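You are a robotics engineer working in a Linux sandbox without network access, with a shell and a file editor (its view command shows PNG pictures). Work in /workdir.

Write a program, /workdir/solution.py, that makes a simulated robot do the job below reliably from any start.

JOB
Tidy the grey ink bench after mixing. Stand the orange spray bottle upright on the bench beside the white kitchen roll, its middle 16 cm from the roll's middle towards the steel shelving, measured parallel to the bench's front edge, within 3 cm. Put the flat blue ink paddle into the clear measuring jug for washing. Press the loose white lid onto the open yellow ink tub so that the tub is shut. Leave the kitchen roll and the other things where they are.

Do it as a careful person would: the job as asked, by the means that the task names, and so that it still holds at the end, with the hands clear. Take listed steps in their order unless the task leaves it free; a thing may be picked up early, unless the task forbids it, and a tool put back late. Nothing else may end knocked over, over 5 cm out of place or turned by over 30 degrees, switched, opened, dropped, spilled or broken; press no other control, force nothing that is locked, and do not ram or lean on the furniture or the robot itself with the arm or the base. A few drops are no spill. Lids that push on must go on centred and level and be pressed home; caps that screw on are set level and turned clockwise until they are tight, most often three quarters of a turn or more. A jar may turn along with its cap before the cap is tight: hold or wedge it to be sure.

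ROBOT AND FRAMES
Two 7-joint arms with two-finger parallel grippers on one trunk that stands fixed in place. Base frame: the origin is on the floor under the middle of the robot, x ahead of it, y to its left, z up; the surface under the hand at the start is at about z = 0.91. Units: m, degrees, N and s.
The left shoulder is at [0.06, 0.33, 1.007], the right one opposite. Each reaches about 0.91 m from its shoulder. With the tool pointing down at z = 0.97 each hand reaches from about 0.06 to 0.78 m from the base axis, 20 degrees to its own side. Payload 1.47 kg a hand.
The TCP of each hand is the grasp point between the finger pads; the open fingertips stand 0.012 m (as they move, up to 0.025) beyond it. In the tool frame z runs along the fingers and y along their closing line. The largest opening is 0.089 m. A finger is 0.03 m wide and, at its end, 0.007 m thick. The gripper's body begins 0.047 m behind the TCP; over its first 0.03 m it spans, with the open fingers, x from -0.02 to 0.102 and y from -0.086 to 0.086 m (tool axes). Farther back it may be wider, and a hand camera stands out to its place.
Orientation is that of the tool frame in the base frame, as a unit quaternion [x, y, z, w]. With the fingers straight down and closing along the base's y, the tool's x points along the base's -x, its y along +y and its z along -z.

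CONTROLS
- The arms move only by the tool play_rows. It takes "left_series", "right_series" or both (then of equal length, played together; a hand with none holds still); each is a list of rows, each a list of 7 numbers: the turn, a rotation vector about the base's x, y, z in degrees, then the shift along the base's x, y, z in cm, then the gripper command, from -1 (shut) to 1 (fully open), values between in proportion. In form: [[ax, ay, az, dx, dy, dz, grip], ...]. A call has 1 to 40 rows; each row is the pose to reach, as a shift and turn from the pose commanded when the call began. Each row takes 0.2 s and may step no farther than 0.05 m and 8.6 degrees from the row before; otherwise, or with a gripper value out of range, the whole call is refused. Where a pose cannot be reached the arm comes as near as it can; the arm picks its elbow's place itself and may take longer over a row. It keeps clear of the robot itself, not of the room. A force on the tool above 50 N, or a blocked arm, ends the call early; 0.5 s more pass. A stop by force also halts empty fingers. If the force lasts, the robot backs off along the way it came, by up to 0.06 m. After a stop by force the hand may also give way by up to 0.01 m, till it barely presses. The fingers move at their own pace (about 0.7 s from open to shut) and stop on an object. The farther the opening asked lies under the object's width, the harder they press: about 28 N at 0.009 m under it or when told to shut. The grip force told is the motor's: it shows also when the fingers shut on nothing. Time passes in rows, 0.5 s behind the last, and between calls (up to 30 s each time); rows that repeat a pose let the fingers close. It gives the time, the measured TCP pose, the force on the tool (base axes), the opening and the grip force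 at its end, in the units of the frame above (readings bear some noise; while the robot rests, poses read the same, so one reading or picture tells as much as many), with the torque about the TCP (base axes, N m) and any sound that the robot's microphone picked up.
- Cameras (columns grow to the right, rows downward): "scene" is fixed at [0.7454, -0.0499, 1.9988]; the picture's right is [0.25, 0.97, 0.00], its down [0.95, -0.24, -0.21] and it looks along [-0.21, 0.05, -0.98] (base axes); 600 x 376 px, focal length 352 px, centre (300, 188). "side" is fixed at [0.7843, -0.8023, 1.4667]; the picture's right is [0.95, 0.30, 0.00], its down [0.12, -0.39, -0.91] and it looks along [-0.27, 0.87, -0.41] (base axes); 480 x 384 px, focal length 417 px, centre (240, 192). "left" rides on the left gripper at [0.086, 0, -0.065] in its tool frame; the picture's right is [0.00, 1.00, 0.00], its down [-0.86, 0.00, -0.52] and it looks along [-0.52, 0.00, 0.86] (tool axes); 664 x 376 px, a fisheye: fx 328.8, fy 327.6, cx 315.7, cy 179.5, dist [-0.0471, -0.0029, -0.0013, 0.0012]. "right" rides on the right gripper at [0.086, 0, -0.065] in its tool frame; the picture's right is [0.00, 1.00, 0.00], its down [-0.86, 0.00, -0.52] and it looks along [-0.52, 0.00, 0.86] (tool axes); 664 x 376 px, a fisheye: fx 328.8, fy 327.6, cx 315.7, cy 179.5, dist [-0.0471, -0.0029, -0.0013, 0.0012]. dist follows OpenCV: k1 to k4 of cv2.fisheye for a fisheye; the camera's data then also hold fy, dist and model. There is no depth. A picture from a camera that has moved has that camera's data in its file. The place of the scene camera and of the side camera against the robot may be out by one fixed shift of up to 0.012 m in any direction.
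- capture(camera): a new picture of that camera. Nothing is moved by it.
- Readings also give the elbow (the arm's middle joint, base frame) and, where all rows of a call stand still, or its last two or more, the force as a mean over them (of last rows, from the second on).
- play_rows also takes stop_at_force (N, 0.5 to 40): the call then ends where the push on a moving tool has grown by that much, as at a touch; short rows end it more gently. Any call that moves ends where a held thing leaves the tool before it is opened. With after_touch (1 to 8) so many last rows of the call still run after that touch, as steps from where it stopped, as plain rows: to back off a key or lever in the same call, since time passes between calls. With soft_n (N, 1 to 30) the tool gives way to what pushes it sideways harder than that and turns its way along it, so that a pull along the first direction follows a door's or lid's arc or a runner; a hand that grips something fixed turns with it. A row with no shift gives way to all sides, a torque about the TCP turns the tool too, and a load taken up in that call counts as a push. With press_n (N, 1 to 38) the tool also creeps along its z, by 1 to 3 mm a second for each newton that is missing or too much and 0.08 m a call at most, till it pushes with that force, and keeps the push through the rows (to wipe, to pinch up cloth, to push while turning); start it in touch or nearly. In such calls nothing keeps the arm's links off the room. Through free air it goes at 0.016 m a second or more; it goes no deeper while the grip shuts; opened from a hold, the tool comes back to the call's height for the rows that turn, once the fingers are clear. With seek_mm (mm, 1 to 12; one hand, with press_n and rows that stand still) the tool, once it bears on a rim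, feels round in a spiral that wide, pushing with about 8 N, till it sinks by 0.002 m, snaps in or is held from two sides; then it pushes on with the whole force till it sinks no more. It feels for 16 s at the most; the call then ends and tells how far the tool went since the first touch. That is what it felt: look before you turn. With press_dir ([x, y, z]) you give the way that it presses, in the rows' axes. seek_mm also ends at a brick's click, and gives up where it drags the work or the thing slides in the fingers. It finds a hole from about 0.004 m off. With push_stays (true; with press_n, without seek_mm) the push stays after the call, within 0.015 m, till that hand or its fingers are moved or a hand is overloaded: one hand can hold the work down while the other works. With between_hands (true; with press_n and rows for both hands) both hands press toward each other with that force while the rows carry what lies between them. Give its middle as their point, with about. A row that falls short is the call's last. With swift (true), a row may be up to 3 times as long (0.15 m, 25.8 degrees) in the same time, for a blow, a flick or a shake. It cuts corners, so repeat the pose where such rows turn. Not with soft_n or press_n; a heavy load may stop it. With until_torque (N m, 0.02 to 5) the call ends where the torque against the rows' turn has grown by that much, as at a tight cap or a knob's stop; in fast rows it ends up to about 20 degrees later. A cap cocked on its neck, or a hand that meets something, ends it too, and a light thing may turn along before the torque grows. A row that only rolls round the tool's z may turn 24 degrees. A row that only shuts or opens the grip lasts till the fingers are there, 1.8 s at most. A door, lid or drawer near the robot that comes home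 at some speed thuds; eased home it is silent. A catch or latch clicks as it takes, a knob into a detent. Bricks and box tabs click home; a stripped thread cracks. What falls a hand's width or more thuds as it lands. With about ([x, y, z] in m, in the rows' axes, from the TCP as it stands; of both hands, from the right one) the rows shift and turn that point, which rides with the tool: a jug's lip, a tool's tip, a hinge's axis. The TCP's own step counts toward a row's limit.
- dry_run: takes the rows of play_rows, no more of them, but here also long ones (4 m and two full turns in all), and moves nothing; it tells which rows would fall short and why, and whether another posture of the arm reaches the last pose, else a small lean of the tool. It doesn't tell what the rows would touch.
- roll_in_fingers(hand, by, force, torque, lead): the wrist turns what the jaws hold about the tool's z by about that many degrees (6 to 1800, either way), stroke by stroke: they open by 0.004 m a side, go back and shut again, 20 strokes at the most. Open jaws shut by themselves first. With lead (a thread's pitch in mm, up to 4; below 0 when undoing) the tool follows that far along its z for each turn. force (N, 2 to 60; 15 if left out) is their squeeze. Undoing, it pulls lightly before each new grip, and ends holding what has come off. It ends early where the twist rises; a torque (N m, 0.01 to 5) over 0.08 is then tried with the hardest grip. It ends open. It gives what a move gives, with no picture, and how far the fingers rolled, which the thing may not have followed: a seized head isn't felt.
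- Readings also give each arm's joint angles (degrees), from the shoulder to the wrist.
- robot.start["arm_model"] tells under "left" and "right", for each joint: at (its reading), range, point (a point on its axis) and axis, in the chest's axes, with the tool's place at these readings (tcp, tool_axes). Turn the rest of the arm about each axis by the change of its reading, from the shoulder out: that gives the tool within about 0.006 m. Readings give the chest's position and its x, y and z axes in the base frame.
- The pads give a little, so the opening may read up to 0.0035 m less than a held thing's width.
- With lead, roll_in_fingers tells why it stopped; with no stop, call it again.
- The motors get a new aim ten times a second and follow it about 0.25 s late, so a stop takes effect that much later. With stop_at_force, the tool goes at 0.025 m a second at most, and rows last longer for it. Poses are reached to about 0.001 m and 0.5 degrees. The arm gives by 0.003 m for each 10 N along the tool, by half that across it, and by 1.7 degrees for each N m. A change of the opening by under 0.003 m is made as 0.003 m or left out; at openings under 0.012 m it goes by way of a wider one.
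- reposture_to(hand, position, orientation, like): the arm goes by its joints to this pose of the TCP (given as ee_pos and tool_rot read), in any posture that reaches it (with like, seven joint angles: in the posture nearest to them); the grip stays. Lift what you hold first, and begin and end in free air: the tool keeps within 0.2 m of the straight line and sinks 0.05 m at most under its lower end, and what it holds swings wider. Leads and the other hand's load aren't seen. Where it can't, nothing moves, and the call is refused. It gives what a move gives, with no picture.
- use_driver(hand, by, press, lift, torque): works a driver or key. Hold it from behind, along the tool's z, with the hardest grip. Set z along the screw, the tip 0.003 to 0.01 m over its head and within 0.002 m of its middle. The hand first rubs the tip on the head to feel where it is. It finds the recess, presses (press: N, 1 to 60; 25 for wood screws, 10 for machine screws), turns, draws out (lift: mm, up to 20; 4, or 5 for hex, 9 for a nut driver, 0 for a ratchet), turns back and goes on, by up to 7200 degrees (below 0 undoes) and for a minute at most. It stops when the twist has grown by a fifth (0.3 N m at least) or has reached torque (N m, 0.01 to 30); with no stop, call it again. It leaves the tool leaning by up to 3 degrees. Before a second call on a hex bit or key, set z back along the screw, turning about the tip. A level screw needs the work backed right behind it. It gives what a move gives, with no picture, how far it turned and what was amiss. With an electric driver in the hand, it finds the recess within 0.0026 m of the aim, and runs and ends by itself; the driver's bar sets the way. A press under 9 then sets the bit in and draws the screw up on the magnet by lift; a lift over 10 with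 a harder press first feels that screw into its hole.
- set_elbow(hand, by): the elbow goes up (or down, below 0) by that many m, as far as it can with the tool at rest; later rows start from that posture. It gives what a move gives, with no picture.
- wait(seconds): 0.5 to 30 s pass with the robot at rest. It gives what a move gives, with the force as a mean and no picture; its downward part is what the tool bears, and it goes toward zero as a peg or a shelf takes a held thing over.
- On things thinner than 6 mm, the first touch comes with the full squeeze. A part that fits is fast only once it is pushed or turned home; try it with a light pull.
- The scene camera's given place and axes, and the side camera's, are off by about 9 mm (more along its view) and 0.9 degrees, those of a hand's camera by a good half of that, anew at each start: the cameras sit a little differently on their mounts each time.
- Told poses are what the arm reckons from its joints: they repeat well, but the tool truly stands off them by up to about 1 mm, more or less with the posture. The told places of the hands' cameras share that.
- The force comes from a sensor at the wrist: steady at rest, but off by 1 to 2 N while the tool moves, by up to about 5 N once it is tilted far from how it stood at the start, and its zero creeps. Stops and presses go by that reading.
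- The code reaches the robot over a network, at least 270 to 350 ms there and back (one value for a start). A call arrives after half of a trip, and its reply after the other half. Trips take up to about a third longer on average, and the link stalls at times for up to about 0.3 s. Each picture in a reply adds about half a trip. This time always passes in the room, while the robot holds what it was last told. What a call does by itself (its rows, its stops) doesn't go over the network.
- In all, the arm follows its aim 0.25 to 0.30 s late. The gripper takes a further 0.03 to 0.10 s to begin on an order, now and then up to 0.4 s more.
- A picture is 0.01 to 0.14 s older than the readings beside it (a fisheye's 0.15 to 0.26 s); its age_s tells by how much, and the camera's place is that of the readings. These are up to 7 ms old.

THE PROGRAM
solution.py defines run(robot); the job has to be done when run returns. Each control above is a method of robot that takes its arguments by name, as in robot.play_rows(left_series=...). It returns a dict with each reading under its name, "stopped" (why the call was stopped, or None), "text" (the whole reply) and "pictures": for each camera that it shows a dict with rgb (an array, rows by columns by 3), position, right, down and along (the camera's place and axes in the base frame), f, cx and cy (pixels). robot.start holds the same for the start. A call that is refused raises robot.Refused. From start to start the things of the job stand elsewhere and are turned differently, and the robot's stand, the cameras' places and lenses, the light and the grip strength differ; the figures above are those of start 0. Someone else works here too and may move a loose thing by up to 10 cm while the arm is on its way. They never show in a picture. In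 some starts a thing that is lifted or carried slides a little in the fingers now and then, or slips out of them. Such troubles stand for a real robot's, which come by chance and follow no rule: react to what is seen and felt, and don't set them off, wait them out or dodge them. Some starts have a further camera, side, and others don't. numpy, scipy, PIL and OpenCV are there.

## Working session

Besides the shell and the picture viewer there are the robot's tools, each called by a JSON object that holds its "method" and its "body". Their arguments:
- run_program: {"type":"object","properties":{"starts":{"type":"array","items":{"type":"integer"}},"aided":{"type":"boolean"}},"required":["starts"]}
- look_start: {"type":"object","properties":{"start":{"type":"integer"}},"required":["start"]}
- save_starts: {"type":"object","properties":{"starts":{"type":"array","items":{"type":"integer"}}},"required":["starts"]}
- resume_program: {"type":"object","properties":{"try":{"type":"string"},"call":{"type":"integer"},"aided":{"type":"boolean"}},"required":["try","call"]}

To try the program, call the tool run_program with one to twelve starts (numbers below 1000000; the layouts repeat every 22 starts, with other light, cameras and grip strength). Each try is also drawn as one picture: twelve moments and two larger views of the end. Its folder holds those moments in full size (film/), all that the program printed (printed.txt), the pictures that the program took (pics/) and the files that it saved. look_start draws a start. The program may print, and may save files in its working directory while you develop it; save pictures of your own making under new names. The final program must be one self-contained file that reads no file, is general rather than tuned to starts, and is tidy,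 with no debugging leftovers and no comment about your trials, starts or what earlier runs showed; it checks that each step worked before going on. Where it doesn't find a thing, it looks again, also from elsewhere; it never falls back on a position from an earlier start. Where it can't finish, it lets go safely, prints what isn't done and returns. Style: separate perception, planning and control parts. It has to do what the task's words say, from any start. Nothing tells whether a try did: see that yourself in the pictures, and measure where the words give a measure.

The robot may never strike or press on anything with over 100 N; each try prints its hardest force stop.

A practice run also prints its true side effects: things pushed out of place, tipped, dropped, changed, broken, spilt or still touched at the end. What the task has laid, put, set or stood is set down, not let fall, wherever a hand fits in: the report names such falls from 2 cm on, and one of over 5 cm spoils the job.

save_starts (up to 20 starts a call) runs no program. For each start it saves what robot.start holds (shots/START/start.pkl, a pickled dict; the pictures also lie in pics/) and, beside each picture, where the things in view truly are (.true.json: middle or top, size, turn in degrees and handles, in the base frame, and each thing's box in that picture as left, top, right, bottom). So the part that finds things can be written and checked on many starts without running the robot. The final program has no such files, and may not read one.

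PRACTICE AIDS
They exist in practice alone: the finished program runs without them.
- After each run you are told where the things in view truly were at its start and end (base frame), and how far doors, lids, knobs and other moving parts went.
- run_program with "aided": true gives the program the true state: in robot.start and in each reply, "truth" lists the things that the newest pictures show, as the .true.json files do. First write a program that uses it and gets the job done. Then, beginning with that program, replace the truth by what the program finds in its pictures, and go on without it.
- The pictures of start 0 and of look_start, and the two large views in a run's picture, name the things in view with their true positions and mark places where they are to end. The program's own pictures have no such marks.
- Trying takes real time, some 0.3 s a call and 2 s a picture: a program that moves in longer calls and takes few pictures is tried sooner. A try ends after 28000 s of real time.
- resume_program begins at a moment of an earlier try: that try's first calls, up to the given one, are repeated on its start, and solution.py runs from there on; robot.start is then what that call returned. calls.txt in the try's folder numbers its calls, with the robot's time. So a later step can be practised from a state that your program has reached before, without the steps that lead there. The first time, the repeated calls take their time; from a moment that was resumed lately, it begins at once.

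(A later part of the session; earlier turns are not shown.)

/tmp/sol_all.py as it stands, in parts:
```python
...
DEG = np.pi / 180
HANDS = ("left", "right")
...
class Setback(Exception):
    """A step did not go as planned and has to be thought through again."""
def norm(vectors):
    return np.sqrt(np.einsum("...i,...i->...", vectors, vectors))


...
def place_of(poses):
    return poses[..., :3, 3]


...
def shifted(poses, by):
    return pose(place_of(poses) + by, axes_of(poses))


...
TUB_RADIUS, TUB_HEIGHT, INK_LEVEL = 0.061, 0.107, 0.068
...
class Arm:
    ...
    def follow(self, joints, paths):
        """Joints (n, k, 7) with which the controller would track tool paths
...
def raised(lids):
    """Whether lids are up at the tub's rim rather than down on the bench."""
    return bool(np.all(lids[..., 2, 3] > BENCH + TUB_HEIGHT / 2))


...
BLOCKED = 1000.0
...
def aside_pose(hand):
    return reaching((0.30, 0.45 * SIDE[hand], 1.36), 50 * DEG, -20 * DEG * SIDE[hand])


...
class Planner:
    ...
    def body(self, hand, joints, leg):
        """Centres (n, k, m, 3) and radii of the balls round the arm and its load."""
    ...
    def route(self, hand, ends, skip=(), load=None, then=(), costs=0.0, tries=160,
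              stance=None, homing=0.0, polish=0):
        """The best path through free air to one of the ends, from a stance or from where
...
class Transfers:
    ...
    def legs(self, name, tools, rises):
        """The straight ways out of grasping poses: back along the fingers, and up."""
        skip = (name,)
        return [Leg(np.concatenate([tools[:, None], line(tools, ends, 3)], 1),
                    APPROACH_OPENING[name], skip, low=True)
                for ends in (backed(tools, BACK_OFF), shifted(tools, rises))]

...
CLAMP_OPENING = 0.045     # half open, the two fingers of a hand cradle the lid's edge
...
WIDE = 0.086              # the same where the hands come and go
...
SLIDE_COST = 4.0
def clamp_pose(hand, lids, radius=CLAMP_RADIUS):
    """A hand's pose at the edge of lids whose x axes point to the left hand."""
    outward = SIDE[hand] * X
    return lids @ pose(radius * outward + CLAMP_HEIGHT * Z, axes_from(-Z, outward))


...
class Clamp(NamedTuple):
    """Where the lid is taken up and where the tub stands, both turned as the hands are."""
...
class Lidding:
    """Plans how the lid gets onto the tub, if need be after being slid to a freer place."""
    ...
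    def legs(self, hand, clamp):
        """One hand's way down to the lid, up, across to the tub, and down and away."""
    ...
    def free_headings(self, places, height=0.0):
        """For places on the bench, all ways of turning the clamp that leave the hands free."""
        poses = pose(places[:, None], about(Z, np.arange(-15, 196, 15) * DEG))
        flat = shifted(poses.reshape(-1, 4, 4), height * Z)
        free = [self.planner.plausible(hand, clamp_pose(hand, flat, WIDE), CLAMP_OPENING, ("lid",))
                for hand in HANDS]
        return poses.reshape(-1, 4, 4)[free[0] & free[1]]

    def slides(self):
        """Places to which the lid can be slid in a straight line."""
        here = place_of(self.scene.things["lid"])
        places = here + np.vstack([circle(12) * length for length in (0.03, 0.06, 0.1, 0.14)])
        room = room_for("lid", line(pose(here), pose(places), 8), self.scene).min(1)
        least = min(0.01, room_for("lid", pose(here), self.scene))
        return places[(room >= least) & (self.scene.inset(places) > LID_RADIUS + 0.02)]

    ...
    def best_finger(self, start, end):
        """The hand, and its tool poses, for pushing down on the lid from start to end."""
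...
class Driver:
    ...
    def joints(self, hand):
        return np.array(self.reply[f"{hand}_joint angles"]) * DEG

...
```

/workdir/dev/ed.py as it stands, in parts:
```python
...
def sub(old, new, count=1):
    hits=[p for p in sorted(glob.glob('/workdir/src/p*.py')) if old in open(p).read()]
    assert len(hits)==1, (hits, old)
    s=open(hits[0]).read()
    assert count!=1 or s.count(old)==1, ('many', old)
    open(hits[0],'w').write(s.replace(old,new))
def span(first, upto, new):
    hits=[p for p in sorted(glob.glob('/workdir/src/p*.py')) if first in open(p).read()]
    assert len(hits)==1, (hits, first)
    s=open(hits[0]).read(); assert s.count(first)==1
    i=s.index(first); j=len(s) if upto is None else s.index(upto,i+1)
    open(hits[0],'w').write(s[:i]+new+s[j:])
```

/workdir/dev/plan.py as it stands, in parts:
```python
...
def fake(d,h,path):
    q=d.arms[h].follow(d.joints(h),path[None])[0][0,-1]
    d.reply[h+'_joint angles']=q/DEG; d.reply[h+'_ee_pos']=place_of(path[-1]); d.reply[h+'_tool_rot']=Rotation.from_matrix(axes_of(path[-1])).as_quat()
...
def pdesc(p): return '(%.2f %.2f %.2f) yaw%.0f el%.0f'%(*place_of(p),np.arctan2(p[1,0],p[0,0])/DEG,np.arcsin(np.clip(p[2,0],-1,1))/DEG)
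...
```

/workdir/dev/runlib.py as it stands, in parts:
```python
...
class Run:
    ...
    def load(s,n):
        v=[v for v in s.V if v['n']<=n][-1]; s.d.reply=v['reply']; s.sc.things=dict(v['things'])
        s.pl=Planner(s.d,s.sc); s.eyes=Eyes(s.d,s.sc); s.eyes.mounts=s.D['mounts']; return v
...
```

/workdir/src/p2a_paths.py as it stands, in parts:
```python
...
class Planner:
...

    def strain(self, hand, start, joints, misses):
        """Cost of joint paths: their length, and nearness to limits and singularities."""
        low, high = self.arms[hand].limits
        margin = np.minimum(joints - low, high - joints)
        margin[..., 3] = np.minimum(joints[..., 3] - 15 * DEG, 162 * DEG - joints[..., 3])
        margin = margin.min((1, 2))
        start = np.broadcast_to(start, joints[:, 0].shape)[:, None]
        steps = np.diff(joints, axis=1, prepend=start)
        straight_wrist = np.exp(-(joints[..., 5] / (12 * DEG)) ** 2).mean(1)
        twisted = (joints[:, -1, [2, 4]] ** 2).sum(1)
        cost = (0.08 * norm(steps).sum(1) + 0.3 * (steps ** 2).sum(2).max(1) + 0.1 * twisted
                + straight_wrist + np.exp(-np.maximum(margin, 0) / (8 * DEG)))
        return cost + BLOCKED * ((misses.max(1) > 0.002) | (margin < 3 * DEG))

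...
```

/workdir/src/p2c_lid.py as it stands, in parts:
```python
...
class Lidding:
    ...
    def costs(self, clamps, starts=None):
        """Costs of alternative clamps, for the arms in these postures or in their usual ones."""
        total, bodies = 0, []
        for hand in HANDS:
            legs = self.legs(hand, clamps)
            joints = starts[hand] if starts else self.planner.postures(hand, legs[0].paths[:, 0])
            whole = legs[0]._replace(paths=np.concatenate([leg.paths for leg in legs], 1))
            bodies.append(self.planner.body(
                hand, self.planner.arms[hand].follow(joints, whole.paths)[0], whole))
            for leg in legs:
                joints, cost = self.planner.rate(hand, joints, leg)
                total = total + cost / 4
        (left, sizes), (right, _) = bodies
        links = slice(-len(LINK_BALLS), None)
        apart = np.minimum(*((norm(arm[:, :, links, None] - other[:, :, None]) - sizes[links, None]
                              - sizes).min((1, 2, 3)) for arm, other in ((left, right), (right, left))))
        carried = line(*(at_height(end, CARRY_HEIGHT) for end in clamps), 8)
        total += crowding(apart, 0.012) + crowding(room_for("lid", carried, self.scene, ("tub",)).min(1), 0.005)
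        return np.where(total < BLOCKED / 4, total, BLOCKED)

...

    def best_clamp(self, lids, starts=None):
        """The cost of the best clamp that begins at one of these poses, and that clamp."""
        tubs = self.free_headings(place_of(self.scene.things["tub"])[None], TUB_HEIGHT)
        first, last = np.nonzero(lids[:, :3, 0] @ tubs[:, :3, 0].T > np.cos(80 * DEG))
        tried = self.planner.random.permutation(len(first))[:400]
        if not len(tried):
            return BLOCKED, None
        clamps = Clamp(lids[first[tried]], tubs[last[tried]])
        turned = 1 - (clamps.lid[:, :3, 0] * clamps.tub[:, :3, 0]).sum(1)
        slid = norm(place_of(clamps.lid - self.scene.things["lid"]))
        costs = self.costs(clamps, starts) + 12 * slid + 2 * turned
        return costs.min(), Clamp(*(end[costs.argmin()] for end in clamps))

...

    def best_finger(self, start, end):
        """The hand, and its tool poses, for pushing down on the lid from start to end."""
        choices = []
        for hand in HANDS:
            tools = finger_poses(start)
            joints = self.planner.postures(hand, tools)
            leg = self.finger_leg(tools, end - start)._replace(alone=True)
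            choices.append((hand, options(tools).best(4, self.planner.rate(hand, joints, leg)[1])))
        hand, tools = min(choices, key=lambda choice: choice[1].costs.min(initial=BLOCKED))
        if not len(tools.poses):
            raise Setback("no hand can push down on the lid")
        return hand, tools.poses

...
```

```bash
cd /workdir; cat src/p2b_places.py src/p3a_state.py; cat dev/t6.py
```

```text
# ----- Picking and placing the bottle and the paddle -----

BACK_OFF = 0.07
LIFT = np.array([-0.012, 0.0, 0.045])    # a little inwards, which spares a stretched arm
APPROACH_OPENING = {"bottle": OPEN, "paddle": 0.052, "neck": 0.042}
NECK, NECK_WIDTH = 0.148 * X, 0.027    # in the bottle's frame
BOTTLE_FROM_ROLL = np.array([0.0, -0.16, 0.0])
# Closing line, distance from the foot, depth and cost. The bottle balances at 0.085 m.
BOTTLE_GRIPS = ((Z, 0.085, -0.012, 0.0), (Y, 0.085, 0.003, 0.35), (Y, 0.085, 0.0, 0.5),
                (Y, 0.085, -0.005, 3.5), (Y, 0.073, -0.002, 8.0))


class Options(NamedTuple):
    """Alternative poses, each with a cost and the offset from which it is approached."""
    poses: np.ndarray
    costs: np.ndarray
    rises: np.ndarray

    def take(self, index):
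        return Options(*(part[index] for part in self))

    def best(self, count, extra=0.0):
        """The cheapest few that stay possible with these extra costs, which are added."""
        costs = self.costs + extra
        order = np.argsort(costs)[:count]
        return self._replace(costs=costs).take(order[costs[order] < BLOCKED])


def options(poses, costs=0.0, rise=LIFT):
    poses = np.reshape(poses, (-1, 4, 4))
    return Options(poses, np.zeros(len(poses)) + costs, np.tile(rise, (len(poses), 1)))


def grasp_axes(across, tilt, face, roll):
    """Tool axes that close across a thing and lean towards its x by a tilt."""
    along = face * np.cross(X, across) * np.cos(tilt) + X * np.sin(tilt)
    return axes_from(along, np.cross(roll * across, along))


def grasps_of(name):
    """Tool poses in a thing's frame at which the fingers can take it."""
    grasps, costs, ways = [], [], list(itertools.product((-1, 1), (-1, 1)))
    for tilt, (face, roll) in itertools.product(np.arange(-35, 56, 5) * DEG, ways):
        if name == "bottle":
            for across, x, depth, cost in BOTTLE_GRIPS:
                middle = x * X + face * np.cross(X, across) * depth
                grasps.append(pose(middle, grasp_axes(across, tilt, face, roll)))
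                costs.append(0.5 * tilt ** 2 + cost)
        else:
            for x in (-0.098, -0.082, -0.02):
                tip = x * X - face * (0.015 * abs(np.sin(tilt)) - 0.0043) * Z
                grasps.append(backed(pose(tip, grasp_axes(Y, tilt, face, roll)),
                                     fingertip_reach(HANDLE_WIDTH)))
                costs.append(1.2 * tilt ** 2 - 3 * x)
    body = hand_balls(APPROACH_OPENING[name])[FINGER_BALLS:]
    grasps = options(grasps, costs)
    room = (SHAPES[name].distance(transform(grasps.poses, body[:, :3])) - body[:, 3]).min(1)
    return grasps.best(len(room), np.exp(-np.maximum(room, 0) / 0.004) + BLOCKED * (room < 0.002))


def neck_grasps():
    """Tool poses in the bottle's frame at which the fingertips can take its neck."""
    tilts, leans, rolls = np.array([*itertools.product(
        np.arange(-30, 31, 10) * DEG, np.arange(0, 360, 7.5) * DEG, (-1, 1))]).T
    axes = about(X, leans) @ grasp_axes(Y, tilts[:, None], 1, rolls[:, None])
    grasps = backed(pose(NECK, axes), fingertip_reach(NECK_WIDTH) - 0.008)
    return options(grasps, tilts ** 2)


def part_at(name, grasp):
    return "neck" if name == "bottle" and grasp[0, 3] > 0.12 else name


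def held_width(name, grasp):
    """The opening that a grasp on a thing should give."""
    return {"bottle": np.hypot(BOTTLE_WIDTH * grasp[1, 1], BOTTLE_DEPTH * grasp[2, 1]),
            "paddle": HANDLE_WIDTH, "neck": NECK_WIDTH}[part_at(name, grasp)]


def room_for(name, poses, scene, skip=()):
    balls = LOAD_BALLS[name]
    return (scene.distance(transform(poses, balls[:, :3]), (name, *skip)) - balls[:, 3]).min(-1)


def crowding(room, scale):
    return 3 * np.exp(-np.maximum(room, 0) / scale) + BLOCKED * (room < 0.002)


def lift_for(name, scene):
    """The least lift that frees a thing from its neighbours."""
    lifts = LIFT + np.arange(0, 0.1, 0.015)[:, None] * Z
    room = room_for(name, shifted(scene.things[name], lifts), scene)
    return lifts[np.minimum(room, 0.004).argmax()]


def bottle_goal(scene):
    return place_of(scene.things["roll"]) + BOTTLE_FROM_ROLL


def goals_of(name, scene):
    """The poses in which a thing counts as put away."""
    headings = about(Z, np.arange(0, 360, 15) * DEG)
    if name == "bottle":
        offsets = np.repeat(np.vstack([0 * X, 0.011 * circle(4)]), len(headings), 0)
        upright = np.tile(headings, (5, 1, 1)) @ axes_of(RESTS[name][-1])
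        poses = pose(bottle_goal(scene) + offsets, upright) @ pose(-SHAPES[name].middle[1] / 2 * Y)
        room = room_for(name, poses, scene)
        return options(poses, 150 * norm(offsets) + crowding(room, 0.006), 0.05 * Z).best(120)
    lean = pose(axes=about(Y, 63 * DEG)) @ FACES
    tips = pose(place_of(scene.things["jug"]), headings) @ pose((0.026, 0, JUG_FLOOR + 0.001))
    poses = (tips[:, None] @ lean @ pose(-PADDLE_HALF * X)).reshape(-1, 4, 4)
    costs = crowding(room_for(name, poses, scene, skip=("jug",)), 0.01)
    if "tub" in scene.things:
        handle_ends = place_of(poses @ pose(-PADDLE_HALF * X))
        apart = norm((handle_ends - place_of(scene.things["tub"]))[:, :2])
        costs += 25 * np.maximum(0.24 - apart, 0)
    return options(poses, costs, (JUG_HEIGHT + 0.02) * Z).best(48)


def spots_for(name, scene, random, count=500):
    """Free places where a thing can be laid down in between."""
    places = grid(((scene.front, 0.74), (-0.32, 0.5)), 0.008, BENCH).reshape(-1, 3)
    places = places[scene.distance(places + 0.005 * Z, (name,)) > 0.03]
    places = random.choice(places, 60 * count)
    poses = (pose(places, about(Z, random.uniform(-np.pi, np.pi, len(places))))
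             @ pose(-SHAPES[name].middle[0] * X) @ random.choice(LYING[name], len(places)))
    inset = scene.inset(transform(poses, LOAD_BALLS[name][:, :3])).min(1) - 0.03
    room = np.minimum(room_for(name, poses, scene), inset)
    detour = norm(places - place_of(scene.things[name]))
    spots = options(poses, crowding(room, 0.015) + 2 * detour)
    return spots.take(np.flatnonzero(room > 0.01)[:count])


class Transfer(NamedTuple):
    """With which hand and grasp a thing is taken, the path to it and where it may go."""
    cost: float
    hand: str
    grasp: np.ndarray
    path: np.ndarray
    destinations: tuple    # groups of places; for a drag, the one pose in which it ends


class Transfers:
    """Chooses hand, grasp and destination for a thing. Where no grasp serves both for
    picking it up and for its goal, it goes by way of a spot where it is taken anew."""

    RELAY_COST = 7.0

    def __init__(self, planner):
        self.planner, self.scene = planner, planner.scene
        self.failures = []    # thing, hand and grasp of each try that came to nothing

    def legs(self, name, tools, rises):
        """The straight ways out of grasping poses: back along the fingers, and up."""
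        skip = (name,)
        return [Leg(np.concatenate([tools[:, None], line(tools, ends, 3)], 1),
                    APPROACH_OPENING[name], skip, low=True)
                for ends in (backed(tools, BACK_OFF), shifted(tools, rises))]

    def visits(self, hand, name, grasps, places):
        """Costs (grasps, places) of the hand holding the thing at each of the places."""
        tools = (places.poses[None] @ grasps.poses[:, None]).reshape(-1, 4, 4)
        rises = np.tile(places.rises, (len(grasps.poses), 1))
        costs = np.full(len(tools), BLOCKED)
        likely = np.flatnonzero(self.planner.plausible(hand, tools, APPROACH_OPENING[name], (name,)))
        if len(likely):
            joints = self.planner.postures(hand, tools[likely])
            costs[likely] = sum(self.planner.rate(hand, joints, leg._replace(alone=True))[1]
                                for leg in self.legs(name, tools[likely], rises[likely])) / 2
            costs[costs >= BLOCKED / 2] = BLOCKED
        return costs.reshape(len(grasps.poses), len(places.poses))

    def destinations(self, name):
        """The goals, the spots from which one more transfer reaches a goal, and any other
        spots, each with the cost of what is then still to do."""
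        goals, grasps = goals_of(name, self.scene), grasps_of(name)
        spots = spots_for(name, self.scene, self.planner.random)
        onward = np.full(len(spots.poses), BLOCKED)
        for hand in HANDS:
            arriving = (self.visits(hand, name, grasps, goals) + goals.costs).min(1, initial=BLOCKED)
            last = grasps.best(24, arriving)
            leaving = self.visits(hand, name, last, spots) + last.costs[:, None]
            onward = np.minimum(onward, leaving.min(0, initial=BLOCKED))
        remote = 40 * np.abs(SHAPES[name].middle_at(spots.poses)[:, 0] - 0.5)
        return (goals, spots.best(200, onward + self.RELAY_COST),
                spots.best(100, remote + 3 * self.RELAY_COST))

    def grasps(self, name, hand):
        """The grasps on a thing, those dearer that are like one that has failed."""
        grasps = grasps_of(name)
        alike = [norm(rotation_vector(axes_of(inverse(failed) @ grasps.poses))) < 12 * DEG
                 for *which, failed in self.failures if which == [name, hand]]
        return grasps._replace(costs=grasps.costs + 2 * np.sum(alike, 0))

    def picks(self, name, destinations):
        """Promising hands and grasps on the thing where it is now, with the grasps' costs."""
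        here, choices = options(self.scene.things[name], rise=lift_for(name, self.scene)), []
        places = Options(*map(np.concatenate, zip(*destinations)))
        for hand in HANDS:
            grasps = self.grasps(name, hand)
            usable = grasps.best(40, self.visits(hand, name, grasps, here)[:, 0])
            for grasp in map(usable.take, np.arange(len(usable.poses))[:, None]):
                onward = (self.visits(hand, name, grasp, places) + places.costs).min(initial=BLOCKED)
                choices.append((grasp.costs[0] + onward, hand, grasp.poses[0], grasp.costs[0]))
        choices.sort(key=lambda choice: choice[0])
        return [choice for cost, *choice in choices[:24] if cost < BLOCKED]

    def plan(self, name):
        """The best transfer among those that were thought through to their end. A bottle
        that no hand can lift is dragged."""
        destinations, transfers = self.destinations(name), []
        for hand, grasp, cost in self.picks(name, destinations):
            if len(transfers) < 6:
                with suppress(Setback):
                    way, lifted = self.way_to_pick(hand, name, grasp)
                    onward, _ = self.way_to_place(hand, name, grasp, destinations, lifted)
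                    cost += way.cost + onward.cost
                    transfers.append(Transfer(cost, hand, grasp, way.path, destinations))
        if not transfers and name == "bottle":
            return self.plan_drag()
        if not transfers:
            raise Setback(f"neither hand can take the {name}")
        return min(transfers, key=lambda transfer: transfer.cost)

    def drag_ends(self):
        """Places to which the bottle can be dragged, rated by how well it is taken there."""
        here, random = self.scene.things["bottle"], self.planner.random
        neck = pose(transform(here, NECK[None])[0])
        moves = pose(random.uniform(-0.15, 0.15, (2000, 3)) * (1, 1, 0),
                     about(Z, random.normal(0, 12 * DEG, 2000)))
        ends = neck @ moves @ inverse(neck) @ here
        room = room_for("bottle", line(here, ends, 10), self.scene)
        free = room.min(1) >= min(room_for("bottle", here, self.scene), 0.005)
        inside = self.scene.inset(SHAPES["bottle"].middle_at(ends)) > 0.14
        costs = crowding(room[:, -1], 0.015) + 10 * norm(place_of(moves)) + BLOCKED * ~(free & inside)
        ends, grasps = options(ends, costs).best(150), grasps_of("bottle")
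        taking = [self.visits(hand, "bottle", grasps, ends) + grasps.costs[:, None] for hand in HANDS]
        return ends.best(6, np.min(taking, (0, 1)))

    def plan_drag(self):
        """The best way to drag the bottle by its neck to a handier place."""
        here, opening = self.scene.things["bottle"], APPROACH_OPENING["neck"]
        ends, necks, drags = self.drag_ends(), neck_grasps(), []
        for hand in HANDS:
            usable = self.planner.plausible(hand, here @ necks.poses, opening)
            which, where = np.nonzero(np.outer(usable, ends.costs))
            first, last = here @ necks.poses[which], ends.poses[where] @ necks.poses[which]
            legs = [Leg(line(backed(first, BACK_OFF), first), opening, low=True)] + [
                Leg(paths, opening, ("bottle",), low=True)
                for paths in (line(first, last), line(last, backed(last, BACK_OFF)))]
            with suppress(Setback):
                way = self.planner.route(
                    hand, backed(first, BACK_OFF), then=legs, tries=400, polish=2,
                    costs=necks.costs[which] + ends.costs[where],
                    stance=self.planner.stance(hand)._replace(opening=opening))
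                drags.append(Transfer(way.cost, hand, necks.poses[which[way.index]], way.path,
                                      ends.poses[where[way.index]]))
        if not drags:
            raise Setback("neither hand can take the bottle")
        return min(drags, key=lambda drag: drag.cost)

    def way_to_pick(self, hand, name, grasp):
        """The route to just before a grasp, and the arm's stance once the thing is lifted."""
        tool = self.scene.things[name] @ grasp
        back, up = self.legs(name, tool[None], lift_for(name, self.scene))
        stance = self.planner.stance(hand)._replace(opening=APPROACH_OPENING[name])
        way = self.planner.route(hand, back.paths[:, -1], stance=stance,
                                 then=(back._replace(paths=back.paths[:, ::-1]), up))
        return way, Stance(up.paths[0, -1], way.joints, held_width(name, grasp))

    def way_to_place(self, hand, name, grasp, destinations, stance=None):
        """The route with the thing to above a place, and that place. The destinations
        are groups of places, the better kinds first."""
        balls = LOAD_BALLS[name]
        load = np.c_[seen_from(grasp, balls[:, :3]), balls[:, 3]]
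        ways = []
        for places in destinations:
            places = places.best(10, self.visits(hand, name, options(grasp), places)[0])
            if len(places.poses) and not any(way.cost < 3 * places.costs[0] for way, _ in ways):
                back, up = self.legs(name, places.poses @ grasp, places.rises)
                with suppress(Setback):
                    way = self.planner.route(hand, up.paths[:, -1], (name,), load, tries=300,
                                             then=(up._replace(paths=up.paths[:, ::-1]), back),
                                             costs=2 * places.costs, stance=stance,
                                             polish=1 if stance else 5)
                    ways.append((way, places.poses[way.index]))
        if not ways:
            raise Setback(f"there is nowhere to put the {name} as it is held")
        return min(ways, key=lambda choice: choice[0].cost)


# =============================================================================
# Control: the robot's readings and its motions
# =============================================================================

GIVE = 0.0004        # how far the hands close in on the lid for each newton that is missing
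YIELD = 0.0003       # how far an arm gives way along the tool for each newton
SQUEEZE = 17.0       # the force with which both hands clamp the lid


class Driver:
    """Plays tool paths on the robot and keeps its latest readings."""

    def __init__(self, robot):
        self.robot, self.reply = robot, robot.start
        self.arms = {hand: Arm(hand, robot.start) for hand in HANDS}
        self.asked = {hand: OPEN for hand in HANDS}
        self.zeros = {hand: np.zeros(3) for hand in HANDS}
        self.span = WIDE    # how far from the middle of a clamped lid the hands are told to be
        self.snaps = 0      # how often a snap has been heard

    def pose(self, hand):
        axes = Rotation.from_quat(self.reply[f"{hand}_tool_rot"]).as_matrix()
        return pose(self.reply[f"{hand}_ee_pos"], axes)

    def joints(self, hand):
        return np.array(self.reply[f"{hand}_joint angles"]) * DEG

    def opening(self, hand):
        return self.reply[f"{hand}_gripper_width"]

    def force(self, hand):
        """The force on a tool, beyond what it read when last tared."""
        return self.reply.get(f"{hand}_mean force", self.reply[f"{hand}_force"]) - self.zeros[hand]

    def balls(self, hand):
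        centres, radii = self.arms[hand].balls(self.joints(hand)[None], self.opening(hand))
        return centres[0], radii

    def picture(self, camera):
        return self.robot.capture(camera=camera)["pictures"][camera]

    def tare(self):
        self.reply = self.robot.wait(seconds=0.5)
        self.zeros = {hand: self.zeros[hand] + self.force(hand) for hand in HANDS}

    def rows(self, hand, start, path):
        turns = rotation_vector(axes_of(path) @ axes_of(start).T) / DEG
        shifts = (place_of(path) - place_of(start)) * 100
        grips = np.full(len(path), 2 * self.asked[hand] / OPEN - 1)
        return np.c_[turns, shifts, grips].tolist()

    @staticmethod
    def subdivided(paths, pace):
        """The hands' paths with poses put in between, so that no row is too long."""
        counts = 1
        for path in paths.values():
            moves = inverse(path[:-1]) @ path[1:]
            size = np.maximum(norm(place_of(moves)) / 0.04,
                              norm(rotation_vector(axes_of(moves))) / (7.5 * DEG))
            counts = np.maximum(counts, np.ceil(size / pace).astype(int))
        return {hand: np.concatenate([path[:1], *map(line, path[:-1], path[1:], counts)])
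                for hand, path in paths.items()}

    def play(self, paths, pace=1.0, starts=None, **options):
        """Move the hands along their paths; tells whether they got to the end. The
        starts are the poses last commanded, where a load keeps the tools from them."""
        starts = starts or {hand: self.pose(hand) for hand in paths}
        paths = self.subdivided({hand: np.concatenate([starts[hand][None], path.reshape(-1, 4, 4)])
                                 for hand, path in paths.items()}, pace)
        steps = np.arange(1, len(next(iter(paths.values()))))
        for part in np.array_split(steps, -(-len(steps) // 40)):
            series = {f"{hand}_series": self.rows(hand, path[part[0] - 1], path[part])
                      for hand, path in paths.items()}
            self.reply = self.robot.play_rows(**series, **options)
            self.snaps += "snap" in str(self.reply.get("heard"))
            if self.reply["stopped"] or any("out of reach" in key for key in self.reply):
                return False
        return True

    def move(self, paths, pace=1.0, **options):
        if not self.play(paths, pace, **options):
            raise Setback(f"a move was cut short: {self.reply['stopped'] or 'out of reach'}")

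    def grip(self, hand, opening):
        if opening != self.asked[hand]:
            self.asked[hand] = opening
            self.play({hand: self.pose(hand)})

    def touch(self, hand, expected, force=3.0, beyond=0.015):
        """Lower the tool until it meets something at about the expected pose; tells
        whether it did."""
        start = self.pose(hand)
        near = shifted(expected, min(0.006, start[2, 3] - expected[2, 3]) * Z)
        if self.play({hand: near}, 0.12, stop_at_force=2 * force):
            self.play({hand: shifted(expected, -beyond * Z)}, 0.03, stop_at_force=force)
        return "force" in (self.reply["stopped"] or "")

    def press(self, hand, force, slide=0 * Z):
        """Push along the fingers, moving on sideways if asked."""
        steps = 6 + int(norm(slide) / 0.004)
        start = self.pose(hand)
        self.play({hand: line(start, shifted(start, slide), steps)}, press_n=force)

    def squeeze(self):
        """The force with which the hands press on what is between them."""
        outward = unit(place_of(self.pose("left") - self.pose("right")))
        return outward @ (self.force("left") - self.force("right")) / 2

    def borne(self):
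        """The force with which both tools together are pushed upwards."""
        return sum(self.force(hand)[2] for hand in HANDS)

    def clamped(self):
        """The pose of a lid between the hands, and how far the hands are from its middle."""
        left, right = (place_of(self.pose(hand)) for hand in HANDS)
        return (pose((left + right) / 2 - CLAMP_HEIGHT * Z, axes_from(Z, left - right)),
                norm(left - right) / 2)

    def carry(self, goal, pace=0.5, span=None):
        """Move both hands as if they took a lid straight to a goal; tells whether they got
        there. They end at that span, or else at the one that should give the right squeeze."""
        lid, radius = self.clamped()
        yielded = (radius - self.span) * lid[:3, 0]
        starts = {hand: shifted(self.pose(hand), -SIDE[hand] * yielded
                                - YIELD * self.force(hand)[2] * Z) for hand in HANDS}
        self.span = span or self.span - np.clip(GIVE * (SQUEEZE - self.squeeze()), -0.0025, 0.0025)
        lids = line(lid, goal, 1 + int(norm(goal[:2, 0] - lid[:2, 0]) / 0.1))
        arrived = self.play({hand: clamp_pose(hand, lids, self.span) for hand in HANDS}, pace, starts)
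        if self.reply["stopped"]:
            self.span = self.clamped()[1]
        return arrived
from far2 import *
from plan import fake,gdesc,pdesc
r=Run('027_start12'); r.load(132)
for h in HANDS: fake(r.d,h,r.pl.route(h,aside_pose(h),homing=1).path)
L=Lidding(r.pl)
c=L.clamp(); print(pdesc(c.lid),pdesc(c.tub))
c=Clamp(on_bench(.5,.202,90*DEG),on_bench(.374,-.038,135*DEG))
print(L.costs(Clamp(c.lid[None],c.tub[None])))
for hand in HANDS:
    legs=L.legs(hand,Clamp(c.lid[None],c.tub[None])); q=r.pl.postures(hand,legs[0].paths[:,0]); print(hand,np.round(q/DEG))
    for leg in legs:
        q,cost=r.pl.rate(hand,q,leg); print('  ',np.round(q/DEG),cost)
    for k in range(3):
        try: p=L.way_to_clamp(hand,c); print(np.round(r.d.arms[hand].follow(r.d.joints(hand),p[None])[0][0,-1]/DEG))
        except Setback as e: print(e)
```

```bash
cd /workdir/dev; time python t6.py; cat runlib.py | head -80; cat plan.py | head -40
```

```text
(0.50 0.20 0.91) yaw90 el0 (0.37 -0.04 0.91) yaw135 el0
[1.7601]
left [[-23.  -7.  27. 119.   4.  67.  93.]]
   [[-23.  -4.  28. 126.   2.  57.  94.]] [1.0966]
   [[-23.  -8.  28. 109.   4.  78.  94.]] [0.3545]
   [[-23. -18.  63. 108.  15.  88. 171.]] [1.1307]
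   [[-18. -27.  51. 104.  21.  94. 166.]] [0.6642]
there is no free way for the left hand
there is no free way for the left hand
there is no free way for the left hand
right [[ 13.  43.  55.  67. -34.  86. 152.]]
   [[ 11.  44.  54.  76. -35.  77. 154.]] [0.3598]
   [[ 24.  46.  52.  46. -35. 100. 149.]] [0.4032]
   [[-70.  24. 111. 111. -15.  78.  91.]] [1.5931]
   [[-70.  18. 115.  96. -16.  92.  91.]] [1.2447]
[ 42.  33.   5.  62.  -3.  85. 137.]
[ 46.  33.  -1.  62.   0.  85. 135.]
[ 46.  33.  -1.  62.   0.  85. 135.]
from data import *
class Run:
    def __init__(s,name):
        s.f='/workdir/runs/'+name; s.D=pickle.load(open(s.f+'/dev.pkl','rb')); s.V=s.D['views']
        files=[p for p in sorted(glob.glob(s.f+'/pics/*.png'),key=lambda p:int(os.path.basename(p).split('_')[0])) if not os.path.basename(p).startswith('000')]
        k=0
        for v in s.V:
            if v['n']==0: v['file']=s.f+'/pics/000_%s.png'%v['camera']
            else: v['file']=files[k]; k+=1; assert v['camera'] in v['file']
        r=R(); r.start=dict(s.D['start'],pictures={v['camera']:None for v in s.V}); s.d=Driver(r); s.sc=Scene(); s.sc.front,s.sc.wall,s.sc.end=s.D['room']
    def at(s,*ns): return [v for v in s.V if v['n'] in ns]
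    def view(s,v):
        s.d.reply=v['reply']; p=dict(v['picture'],rgb=cv2.imread(v['file'])[...,::-1])
        w=View(v['camera'],p,allballs(s.d),s.D['mounts'].get(v['camera'],np.eye(4)),v['things'].get('jug')); w.rec=v; w.n=v['n']; return w
    def views(s,*ns): return [s.view(v) for v in s.at(*ns)]
    def load(s,n):
        v=[v for v in s.V if v['n']<=n][-1]; s.d.reply=v['reply']; s.sc.things=dict(v['things'])
        s.pl=Planner(s.d,s.sc); s.eyes=Eyes(s.d,s.sc); s.eyes.mounts=s.D['mounts']; return v
def draw(v,name,W,col=(0,255,0),im=None):
    im=v.rgb.copy() if im is None else im
    if name in RINGS: pts=np.vstack([circle(60)*r+h*Z for r,h in RINGS[name]])
    else: pts=rim_points(v,SHAPES[name],W)
    if len(pts):
        for p in v.project(transform(W,pts)): cv2.circle(im,(int(round(p[0])),int(round(p[1]))),1,col,-1)
    return im
if __name__=='__main__':
    ims=[]
    for a in sys.argv[2:]:
        r,ns=a.split(':'); r=Run(r)
        for v in r.at(*map(int,ns.split(','))):
            im=cv2.imread(v['file'])[...,::-1].copy(); cv2.putText(im,'%d %s'%(v['n'],v['camera']),(5,15),0,0.5,(255,255,0),1); ims.append(im)
    sheet(ims,int(sys.argv[1]))
from data import *
def setup(f):
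    D=pickle.load(open(f+'/survey.pkl','rb')); r=R(); r.start=D['start']; d=Driver(r); sc=Scene(); sc.__dict__=pickle.load(open(f+'/scene.pkl','rb'))
    d.reply=dict(D['log'][0][3]); pl=Planner(d,sc)
    for h in HANDS: fake(d,h,line(d.pose(h),aside_pose(h),8))
    return d,sc,pl
def fake(d,h,path):
    q=d.arms[h].follow(d.joints(h),path[None])[0][0,-1]
    d.reply[h+'_joint angles']=q/DEG; d.reply[h+'_ee_pos']=place_of(path[-1]); d.reply[h+'_tool_rot']=Rotation.from_matrix(axes_of(path[-1])).as_quat()
def gdesc(g): return 'x%.3f z%.3f tilt%.0f cam%+d'%(g[0,3],g[2,3],np.arcsin(g[0,2])/DEG,np.sign(g[0,0]))
def pdesc(p): return '(%.2f %.2f %.2f) yaw%.0f el%.0f'%(*place_of(p),np.arctan2(p[1,0],p[0,0])/DEG,np.arcsin(np.clip(p[2,0],-1,1))/DEG)
if __name__=='__main__':
  for f in [FOLD[int(a)] for a in sys.argv[1:]] or FOLD[:11]:
    d,sc,pl=setup(f); tr=Transfers(pl)
    for name in('bottle','paddle'):
        for k in range(3):
            t=time.time()
            try:
                P=tr.plan(name); h,g=P.hand,P.grasp
                fake(d,h,P.path); T=sc.things[name]@g; leg=Leg(None,APPROACH_OPENING[name],(name,),low=True)
                fake(d,h,line(d.pose(h),T)); room=pl.room_at(h,pl.stance(h),leg); fake(d,h,line(T,shifted(T,lift_for(name,sc))))
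                w,Q=tr.way_to_place(h,name,g,P.destinations); fake(d,h,w.path); fake(d,h,line(d.pose(h),Q@g)); room2=pl.room_at(h,pl.stance(h),leg); q=d.joints(h)
                fake(d,h,line(d.pose(h),backed(Q@g,BACK_OFF))); sc.things[name]=Q
                fake(d,h,pl.route(h,aside_pose(h),homing=1).path)
            except Setback as e: print(f[-3:],name,e); break
            print(f[-3:],name,h,'c%.1f w%.1f'%(P.cost,w.cost),gdesc(g),'room %.0f'%(room*1e3),'->',pdesc(Q),'room %.0f'%(room2*1e3),np.round(q/DEG).astype(int),np.round(d.joints(h)/DEG).astype(int),'t%.1f'%(time.time()-t))
            if abs(Q[2,0])>0.5: break
    pickle.dump(sc.__dict__,open(f+'/scene2.pkl','wb'))
real	0m10.711s
user	0m11.603s
sys	0m1.402s
```

```bash
cd /workdir; cat src/p1c_eyes.py; cat dev/build.sh; cat dev/lg.sh
```

```text
# ----- Keeping the scene up to date -----

SURE = {"bottle": 0.55, "paddle": 0.65, "brush": 0.5,
        "tub": 0.5, "roll": 0.5, "lid": 0.5, "jug": 0.18}


def displacement(name, before, after):
    """How far a thing has moved: its middle if it is round, else the root mean square."""
    if name in RINGS:
        return norm(place_of(after - before))
    corners = SHAPES[name].corners
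    return np.sqrt(np.mean(norm(transform(after, corners) - transform(before, corners)) ** 2))


def has_moved(name, before, after):
    return displacement(name, before, after) > (0.015 if name == "brush" else 0.011)


class Review(NamedTuple):
    moved: list
    missing: list
    unseen: list


class Eyes:
    """Takes pictures and writes what they show into the scene."""

    def __init__(self, driver, scene):
        self.driver, self.scene = driver, scene
        self.cameras = tuple(driver.robot.start["pictures"])
        self.fixed = tuple(camera for camera in self.cameras if camera not in HANDS)
        self.mounts = {}
        self.random = np.random.default_rng(0)

    def view(self, camera, picture):
        centres, radii = zip(*(self.driver.balls(hand) for hand in HANDS))
        return View(camera, picture, (np.vstack(centres), np.concatenate(radii)),
                    self.mounts.get(camera, np.eye(4)), self.scene.things.get("jug"))

    def look(self, *cameras):
        return [self.view(camera, self.driver.picture(camera))
                for camera in cameras or self.cameras]

    def past_load(self, views):
        """The views, as far as the carried thing is not in the way."""
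        name = self.scene.carried
        if name not in self.scene.things:
            return views
        return [view.without(SHAPES[name], self.scene.things[name]) for view in views]

    def learn_room(self, views):
        self.mounts = calibrate(views)
        self.scene.front, self.scene.wall, self.scene.end = find_bench(views)

    def search(self, views, name, near=None):
        """Look for a thing all over the bench, or within reach of a place."""
        if name not in RINGS:
            return find_coloured(views, name, self.scene, self.random)
        area = SEARCH_AREA if near is None else around(place_of(near), 0.13)
        finds = [find_round(views, name, self.scene, area)]
        if name == "lid":
            if "tub" in self.scene.things:
                area = around(place_of(self.scene.things["tub"]), 0.13)
            finds.append(find_round(views, name, self.scene, area, LID_SEAT + 0.003))
        return max(finds, key=lambda find: find[1])

    def find(self, views, names):
        """Search afresh for these things; those not found are struck from the scene."""
        things, views = self.scene.things, self.past_load(views)
        for name in names:
            things.pop(name, None)
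        for name in names:
            found, certainty = self.search(views, name)
            if certainty > SURE[name]:
                things[name] = found
        if "lid" in self.scene.resting() and raised(things["lid"]):
            things["tub"] = at_height(things["lid"], 0.0)

    def check(self, views, name, known):
        if name in RINGS:
            return fit_rings(views, RINGS[name], known)
        return fit_resting(views, name, known, 0.01, 0.1)

    def review(self, views, names):
        """Follow up these things; tells which have moved, which are missing from their
        places, and which are out of sight."""
        things, views = self.scene.things, self.past_load(views)
        moved, missing, unseen = [], [], []
        for name in names:
            if name == "tub" and self.scene.covered():
                continue
            found, certainty = self.check(views, name, things[name])
            if certainty is None:
                unseen.append(name)
                continue
            if certainty < 1.2 * SURE[name]:
                elsewhere, better = self.search(views, name, things[name])
                if better > 1.4 * certainty:
                    found, certainty = elsewhere, better
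            if certainty < SURE[name]:
                missing.append(name)
            elif has_moved(name, things[name], found):
                if name == "lid" and self.scene.covered() and raised(found):
                    things["tub"] = at_height(found, 0.0)
                things[name] = found
                moved.append(name)
        return Review(moved, missing, unseen)

    def measure(self, views, name):
        """Refine where a resting thing is from close views. Tells whether they show it
        at about its place; None if they leave that open."""
        known, views = self.scene.things[name], self.past_load(views)
        if name in RINGS:
            found, certainty = fit_rings(views, RINGS[name], known, reach=0.012)
        else:
            found, certainty = fit_resting(views, name, known, 0.004, 0.03)
        if certainty is None:
            return None
        if certainty > SURE[name]:
            self.scene.things[name] = found
        if certainty < 0.6 * SURE[name] or has_moved(name, known, found):
            return False
        return True if certainty > SURE[name] else None

    def grasp_seen(self, views, hand, name, grasp):
        """The tool's pose in the frame of what it holds, as the views show it. Between
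        the pads a thing can only slide along them and swing about the closing line."""
        tool, freedom = self.driver.pose(hand), ((0.008, 0.002, 0.008), (0.03, 0.15, 0.03))

        def fit(guess):
            found, certainty = fit_outline(views, name, guess, freedom, tool)
            return certainty or 0.0, inverse(found) @ tool

        certainty, seen = fit(tool @ inverse(grasp))
        if certainty < 1.2 * SURE[name]:
            slips = pose(self.random.normal(0, 0.02, (1500, 3)) * (1, 0, 1),
                         about(Y, self.random.normal(0, 25 * DEG, 1500)))
            guesses = tool @ slips @ inverse(grasp)
            guesses = guesses[np.argsort(-filling(views, name, self.random)(guesses))[:6]]
            better, other = max(map(fit, guesses), key=lambda result: result[0])
            if better > certainty + 0.1:
                certainty, seen = better, other
        return seen if certainty > SURE[name] else grasp
#!/bin/sh
cd /workdir; cat src/p*.py > solution.py; [ "$1" = final ] || cat dev/tail.py >> solution.py; python -m py_compile solution.py && wc -l solution.py
#!/bin/sh
# compact log: lg.sh run [from to]
awk -v a=${2:-0} -v b=${3:-9999} '$1>=a && $1<=b' /workdir/runs/$1/log.txt | grep -v -e 'moved=\[\], missing=\[\], unseen=\[\]' -e 'changed by as much' -e ' relocate [a-z]*$' -e ' place $' | sed -E 's/^ *([0-9]+) +[0-9.]+ /\1/; s/\(age[0-9]*\)//g; s/\[[0-9.]+s\]//; s/ -> / /; s/; the commanded pose.*//; s/0\.([0-9]{3})/.\1/g; s/true tilt/tt/; s/grasp_seen/seen/; s/measure/m/; s/, /,/g' | cut -c1-${W:-170}
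```

```bash
cd /workdir; cat dev/ed.py; cat dev/tail.py | head -120
```

```text
import glob
def sub(old, new, count=1):
    hits=[p for p in sorted(glob.glob('/workdir/src/p*.py')) if old in open(p).read()]
    assert len(hits)==1, (hits, old)
    s=open(hits[0]).read()
    assert count!=1 or s.count(old)==1, ('many', old)
    open(hits[0],'w').write(s.replace(old,new))
def span(first, upto, new):
    hits=[p for p in sorted(glob.glob('/workdir/src/p*.py')) if first in open(p).read()]
    assert len(hits)==1, (hits, first)
    s=open(hits[0]).read(); assert s.count(first)==1
    i=s.index(first); j=len(s) if upto is None else s.index(upto,i+1)
    open(hits[0],'w').write(s[:i]+new+s[j:])


# ---- dev only ----
import time, pickle, traceback
np.set_printoptions(precision=4, suppress=True, linewidth=200)
_N={'small spray bottle':'bottle','blue ink paddle':'paddle','measuring jug':'jug','yellow ink tub':'tub','yellow ink tub lid':'lid','kitchen roll':'roll','scrubbing brush':'brush'}
_T={}; _L=open('log.txt','w'); _V=[]; _S={'n':0,'d':None,'depth':0}
def _log(*a):
    print('%3d %6.1f'%(_S['n'],_S['d'].reply['time_s'] if _S['d'] else 0),' '*_S['depth'],*a,file=_L,flush=True)
class _Spy:
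    def __init__(s,r): s._r=r; s.start=r.start; s.Refused=r.Refused; s._note(r.start)
    def _note(s,rep):
        for t in rep.get('truth',[]) or []:
            if t['name'] in _N:
                n=_N[t['name']]; c=np.array(t['centre'])
                if n=='jug': a=t['yaw']*DEG; c=c-0.015*np.array([np.cos(a),np.sin(a),0])
                _T[n]=(c,t['yaw'],t['tilt'],_S['n'])
    def __getattr__(s,k):
        f=getattr(s._r,k)
        def g(**kw):
            rep=f(**kw); _S['n']+=1; s._note(rep)
            ex={q:str(v)[:150] for q,v in rep.items() if q=='heard' or 'reach' in q or (q=='stopped' and v)}
            if ex: _log('   !',k,ex)
            return rep
        return g
def _err(n,W):
    if n not in _T: return ''
    c=transform(W,SHAPES[n].middle[None])[0]
    if n=='jug': c=place_of(W)+0.072*Z
    return 'err%s(age%d)'%(np.round((c-_T[n][0])*1e3,1).tolist(),_S['n']-_T[n][3])
def _pd(p): return '(%.3f %.3f %.3f) yaw%.0f el%.0f'%(*place_of(p),np.arctan2(p[1,0],p[0,0])/DEG,np.arcsin(np.clip(p[2,0],-1,1))/DEG)
def _gd(g): return '(%.3f %.3f %.3f) tilt%.1f cam%+d'%(*place_of(g),np.arcsin(g[0,2])/DEG,np.sign(g[0,0]))
def _wrap(cls,name,after=None,before=None):
    f=getattr(cls,name)
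    def g(self,*a,**k):
        if before: _log(name,before(self,*a)); _S['depth']+=1
        t=time.process_time()
        try: r=f(self,*a,**k)
        except Setback as e:
            if before or after: _log(name,'SETBACK',e)
            raise
        finally:
            if before: _S['depth']-=1
        if after:
            o=after(self,r,*a)
            if o: _log(name,'->',o,'[%.1fs]'%(time.process_time()-t))
        return r
    setattr(cls,name,g)
_view=Eyes.view
def _v(self,camera,picture):
    v=_view(self,camera,picture); v.n=_S['n']
    _V.append(dict(n=_S['n'],camera=camera,picture={k:x for k,x in picture.items() if k!='rgb'},reply={k:x for k,x in self.driver.reply.items() if k not in('pictures','truth','arm_model','text')},truth=dict(_T),things=dict(self.scene.things)))
    return v
Eyes.view=_v
_q=lambda d,h:np.round(d.joints(h)/DEG).astype(int).tolist()
_cert=[]
for _f in('fit_rings','fit_outline'):
    def _mk(f):
        def g(*a,**k):
            r=f(*a,**k); _cert.append(None if r[1] is None else round(float(r[1]),2)); return r
        return g
    globals()[_f]=_mk(globals()[_f])
_chk=Eyes.check; _C={}
def _c(self,views,name,known):
    r=_chk(self,views,name,known); _C[name[:3]]=None if r[1] is None else round(float(r[1]),2); return r
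Eyes.check=_c
def _rev(s,r,v,n):
    o='%s %s'%(r,dict(_C)); _C.clear(); return o.replace("'",'')
_wrap(Eyes,'find',lambda s,r,v,names:' '.join('%s %s'%(n,_err(n,s.scene.things[n]) if n in s.scene.things else 'MISSING') for n in names))
_wrap(Eyes,'review',_rev)
_wrap(Eyes,'measure',lambda s,r,v,n:'%s %s %s %s %s'%(n,r,_cert[-1],_pd(s.scene.things[n]),_err(n,s.scene.things[n])))
_wrap(Eyes,'grasp_seen',lambda s,r,v,h,n,g:'%s %s was %s cert %s %s w%.4f'%(n,_gd(r),_gd(g),_cert[-1],_err(n,s.driver.pose(h)@inverse(r)),s.driver.opening(h))+' true tilt %s'%(_T.get(n,[0]*3)[2],))
_wrap(Transfers,'plan',lambda s,r,n:'%s c%.1f %s'%(r.hand,r.cost,_gd(r.grasp)))
_wrap(Lidding,'clamp',lambda s,r:_pd(r.lid)+' '+_pd(r.tub))
_wrap(Driver,'grip',lambda s,r,h,o:'%s %.4f'%(h,s.opening(h)) if o==0 else None)
_wrap(Driver,'touch',lambda s,r,h,e,*a:'%s dz %.1f F%s %s'%(r,(s.pose(h)-e)[2,3]*1e3,s.force(h),_q(s,h)))
_wrap(Driver,'press',lambda s,r,h,*a:'%s %s F%s'%(r,place_of(s.pose(h)),s.force(h)))
_wrap(Driver,'carry',lambda s,r,*a:None if _S.get('seat') else '%s r%.4f sq%.1f dz%.1f Fz %.1f %.1f'%(_pd(s.clamped()[0]),s.clamped()[1],s.squeeze(),(s.pose('left')-s.pose('right'))[2,3]*1e3,s.force('left')[2],s.force('right')[2]))
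_wrap(Worker,'relocate',before=lambda s,n:n)
_wrap(Worker,'tour',before=lambda s:'')
_wrap(Carrier,'pick',before=lambda s,n:n)
_wrap(Carrier,'place',before=lambda s,*a:'')
_wrap(Carrier,'lower',before=lambda s,g:_pd(g))
for _m in('slide','press','bring','deliver'): _wrap(Closer,_m,before=lambda s,*a:'')
_seat=Closer.hook
def _s2(self,tub,way):
    _S['seat']=1; n=_S['n']
    try: r=_seat(self,tub,way)
    finally: _S['seat']=0
    _log('hook',r,way,'calls',_S['n']-n,'borne %.1f'%(self.driver.borne()-self.hanging),_pd(self.things['lid'])); return r
Closer.hook=_s2
_mv=Driver.move
def _m2(self,paths,*a,**k):
    pred={h:self.arms[h].follow(self.joints(h),p.reshape(1,-1,4,4))[0][0,-1] for h,p in paths.items() if p.ndim==3 and len(p)>10}
    try: _mv(self,paths,*a,**k)
    finally:
        for h,q in pred.items():
            dq=np.abs(q-self.joints(h)).max()/DEG
            if dq>8: _log('   joints off by %.0f'%dq,h,_q(self,h),np.round(q/DEG).astype(int).tolist())
Driver.move=_m2
def run(robot):
    job=Job(_Spy(robot)); _S['d']=job.worker.driver
    try: job.run()
    except Exception: traceback.print_exc(); _log(traceback.format_exc())
    finally:
        sc=job.worker.scene
        pickle.dump(dict(views=_V,mounts=job.worker.eyes.mounts,room=(sc.front,sc.wall,sc.end),start={k:v for k,v in robot.start.items() if k!='pictures'}),open('dev.pkl','wb'))
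        _log('END',{n:_pd(p) for n,p in sc.things.items() if n in('bottle','paddle','lid','roll')},'cpu %.0f'%time.process_time())
```

```bash
cd /workdir/dev; cat > e1.py <<'EOF'
from ed import *
span('    def best_clamp(self, lids, starts=None):','    def best_finger(', '''    def ranked(self, lids, starts=None):
        """The best few clamps that begin at one of these poses, each after its cost."""
        tubs = self.free_headings(place_of(self.scene.things["tub"])[None], TUB_HEIGHT)
        first, last = np.nonzero(lids[:, :3, 0] @ tubs[:, :3, 0].T > np.cos(80 * DEG))
        tried = self.planner.random.permutation(len(first))[:400]
        if not len(tried):
            return []
        clamps = Clamp(lids[first[tried]], tubs[last[tried]])
        turned = 1 - (clamps.lid[:, :3, 0] * clamps.tub[:, :3, 0]).sum(1)
        slid = norm(place_of(clamps.lid - self.scene.things["lid"]))
        costs = self.costs(clamps, starts) + 12 * slid + 2 * turned
        return [(costs[i], Clamp(clamps.lid[i], clamps.tub[i]))
                for i in np.argsort(costs)[:10] if costs[i] < BLOCKED]

    def best_clamp(self, lids):
        """The cost of the best clamp to which both hands find their way, and that clamp."""
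        for cost, clamp in self.ranked(lids):
            with suppress(Setback):
                for hand in HANDS:
                    self.way_to_clamp(hand, clamp)
                return cost, clamp
        return BLOCKED, None

    def clamp(self):
        """The best clamp; its lid may lie elsewhere than the lid does now."""
        lid = self.scene.things["lid"]
        cost, clamp = self.best_clamp(self.free_headings(place_of(lid)[None]))
        if cost > 1.75 * SLIDE_COST and not raised(lid):
            other_cost, other = self.best_clamp(self.free_headings(self.slides()))
            if other_cost + SLIDE_COST < cost:
                return other
        if cost >= BLOCKED:
            raise Setback("the hands cannot get round the lid")
        return clamp

    def onward(self):
        """The clamp that brings the lid from the hands to the tub."""
        starts = {hand: self.planner.state.joints(hand) for hand in HANDS}
        clamps = self.ranked(self.scene.things["lid"][None], starts)
        if not clamps:
            raise Setback("the hands cannot take the lid to the tub")
        return clamps[0][1]

    def way_to_clamp(self, hand, clamp):
        above = shifted(clamp_pose(hand, clamp.lid, WIDE), 0.09 * Z)
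        stance = self.planner.stance(hand)._replace(opening=CLAMP_OPENING)
        return self.planner.route(hand, above, then=self.legs(hand, clamp), tries=320,
                                  stance=stance).path

''')
sub('''            bodies.append(self.planner.body(
                hand, self.planner.arms[hand].follow(joints, whole.paths)[0], whole))
''','''            postures = self.planner.arms[hand].follow(joints, whole.paths)[0]
            bodies.append(self.planner.body(hand, postures, whole))
            total = total + 4 * np.exp(-self.planner.margin(hand, postures) / (8 * DEG))
''')
sub('''    def strain(self, hand, start, joints, misses):
        """Cost of joint paths: their length, and nearness to limits and singularities."""
        low, high = self.arms[hand].limits
        margin = np.minimum(joints - low, high - joints)
        margin[..., 3] = np.minimum(joints[..., 3] - 15 * DEG, 162 * DEG - joints[..., 3])
        margin = margin.min((1, 2))
''','''    def margin(self, hand, joints):
        """How far joint paths keep from the limits and from a stretched or folded elbow."""
        low, high = self.arms[hand].limits
        margin = np.minimum(joints - low, high - joints)
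        margin[..., 3] = np.minimum(joints[..., 3] - 15 * DEG, 162 * DEG - joints[..., 3])
        return np.maximum(margin.min((1, 2)), 0)

    def strain(self, hand, start, joints, misses):
        """Cost of joint paths: their length, and nearness to limits and singularities."""
        margin = self.margin(hand, joints)
''')
sub('''np.exp(-np.maximum(margin, 0) / (8 * DEG)))''','''np.exp(-margin / (8 * DEG)))''')
EOF
python e1.py; ./build.sh; cat > t6.py <<'EOF'
from far2 import *
from plan import fake,gdesc,pdesc
r=Run('027_start12'); r.load(132)
for h in HANDS: fake(r.d,h,r.pl.route(h,aside_pose(h),homing=1).path)
L=Lidding(r.pl)
for cost,c in L.ranked(L.free_headings(place_of(r.sc.things['lid'])[None])): print(round(cost,2),pdesc(c.lid),pdesc(c.tub))
t=time.time(); c=L.clamp(); print(pdesc(c.lid),pdesc(c.tub),time.time()-t)
for hand in HANDS:
    p=L.way_to_clamp(hand,c); fake(r.d,hand,p); print(np.round(r.d.joints(hand)/DEG))
EOF
python t6.py
```

```text
2412 solution.py
5.17 (0.50 0.20 0.91) yaw90 el0 (0.37 -0.04 0.91) yaw135 el0
(0.50 0.17 0.91) yaw105 el0 (0.37 -0.04 0.91) yaw90 el0 5.857966423034668
[ 22. -11. -11. 118.  -2.  72. 117.]
[ 41.  32.   1.  64.  -1.  84. 118.]
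```

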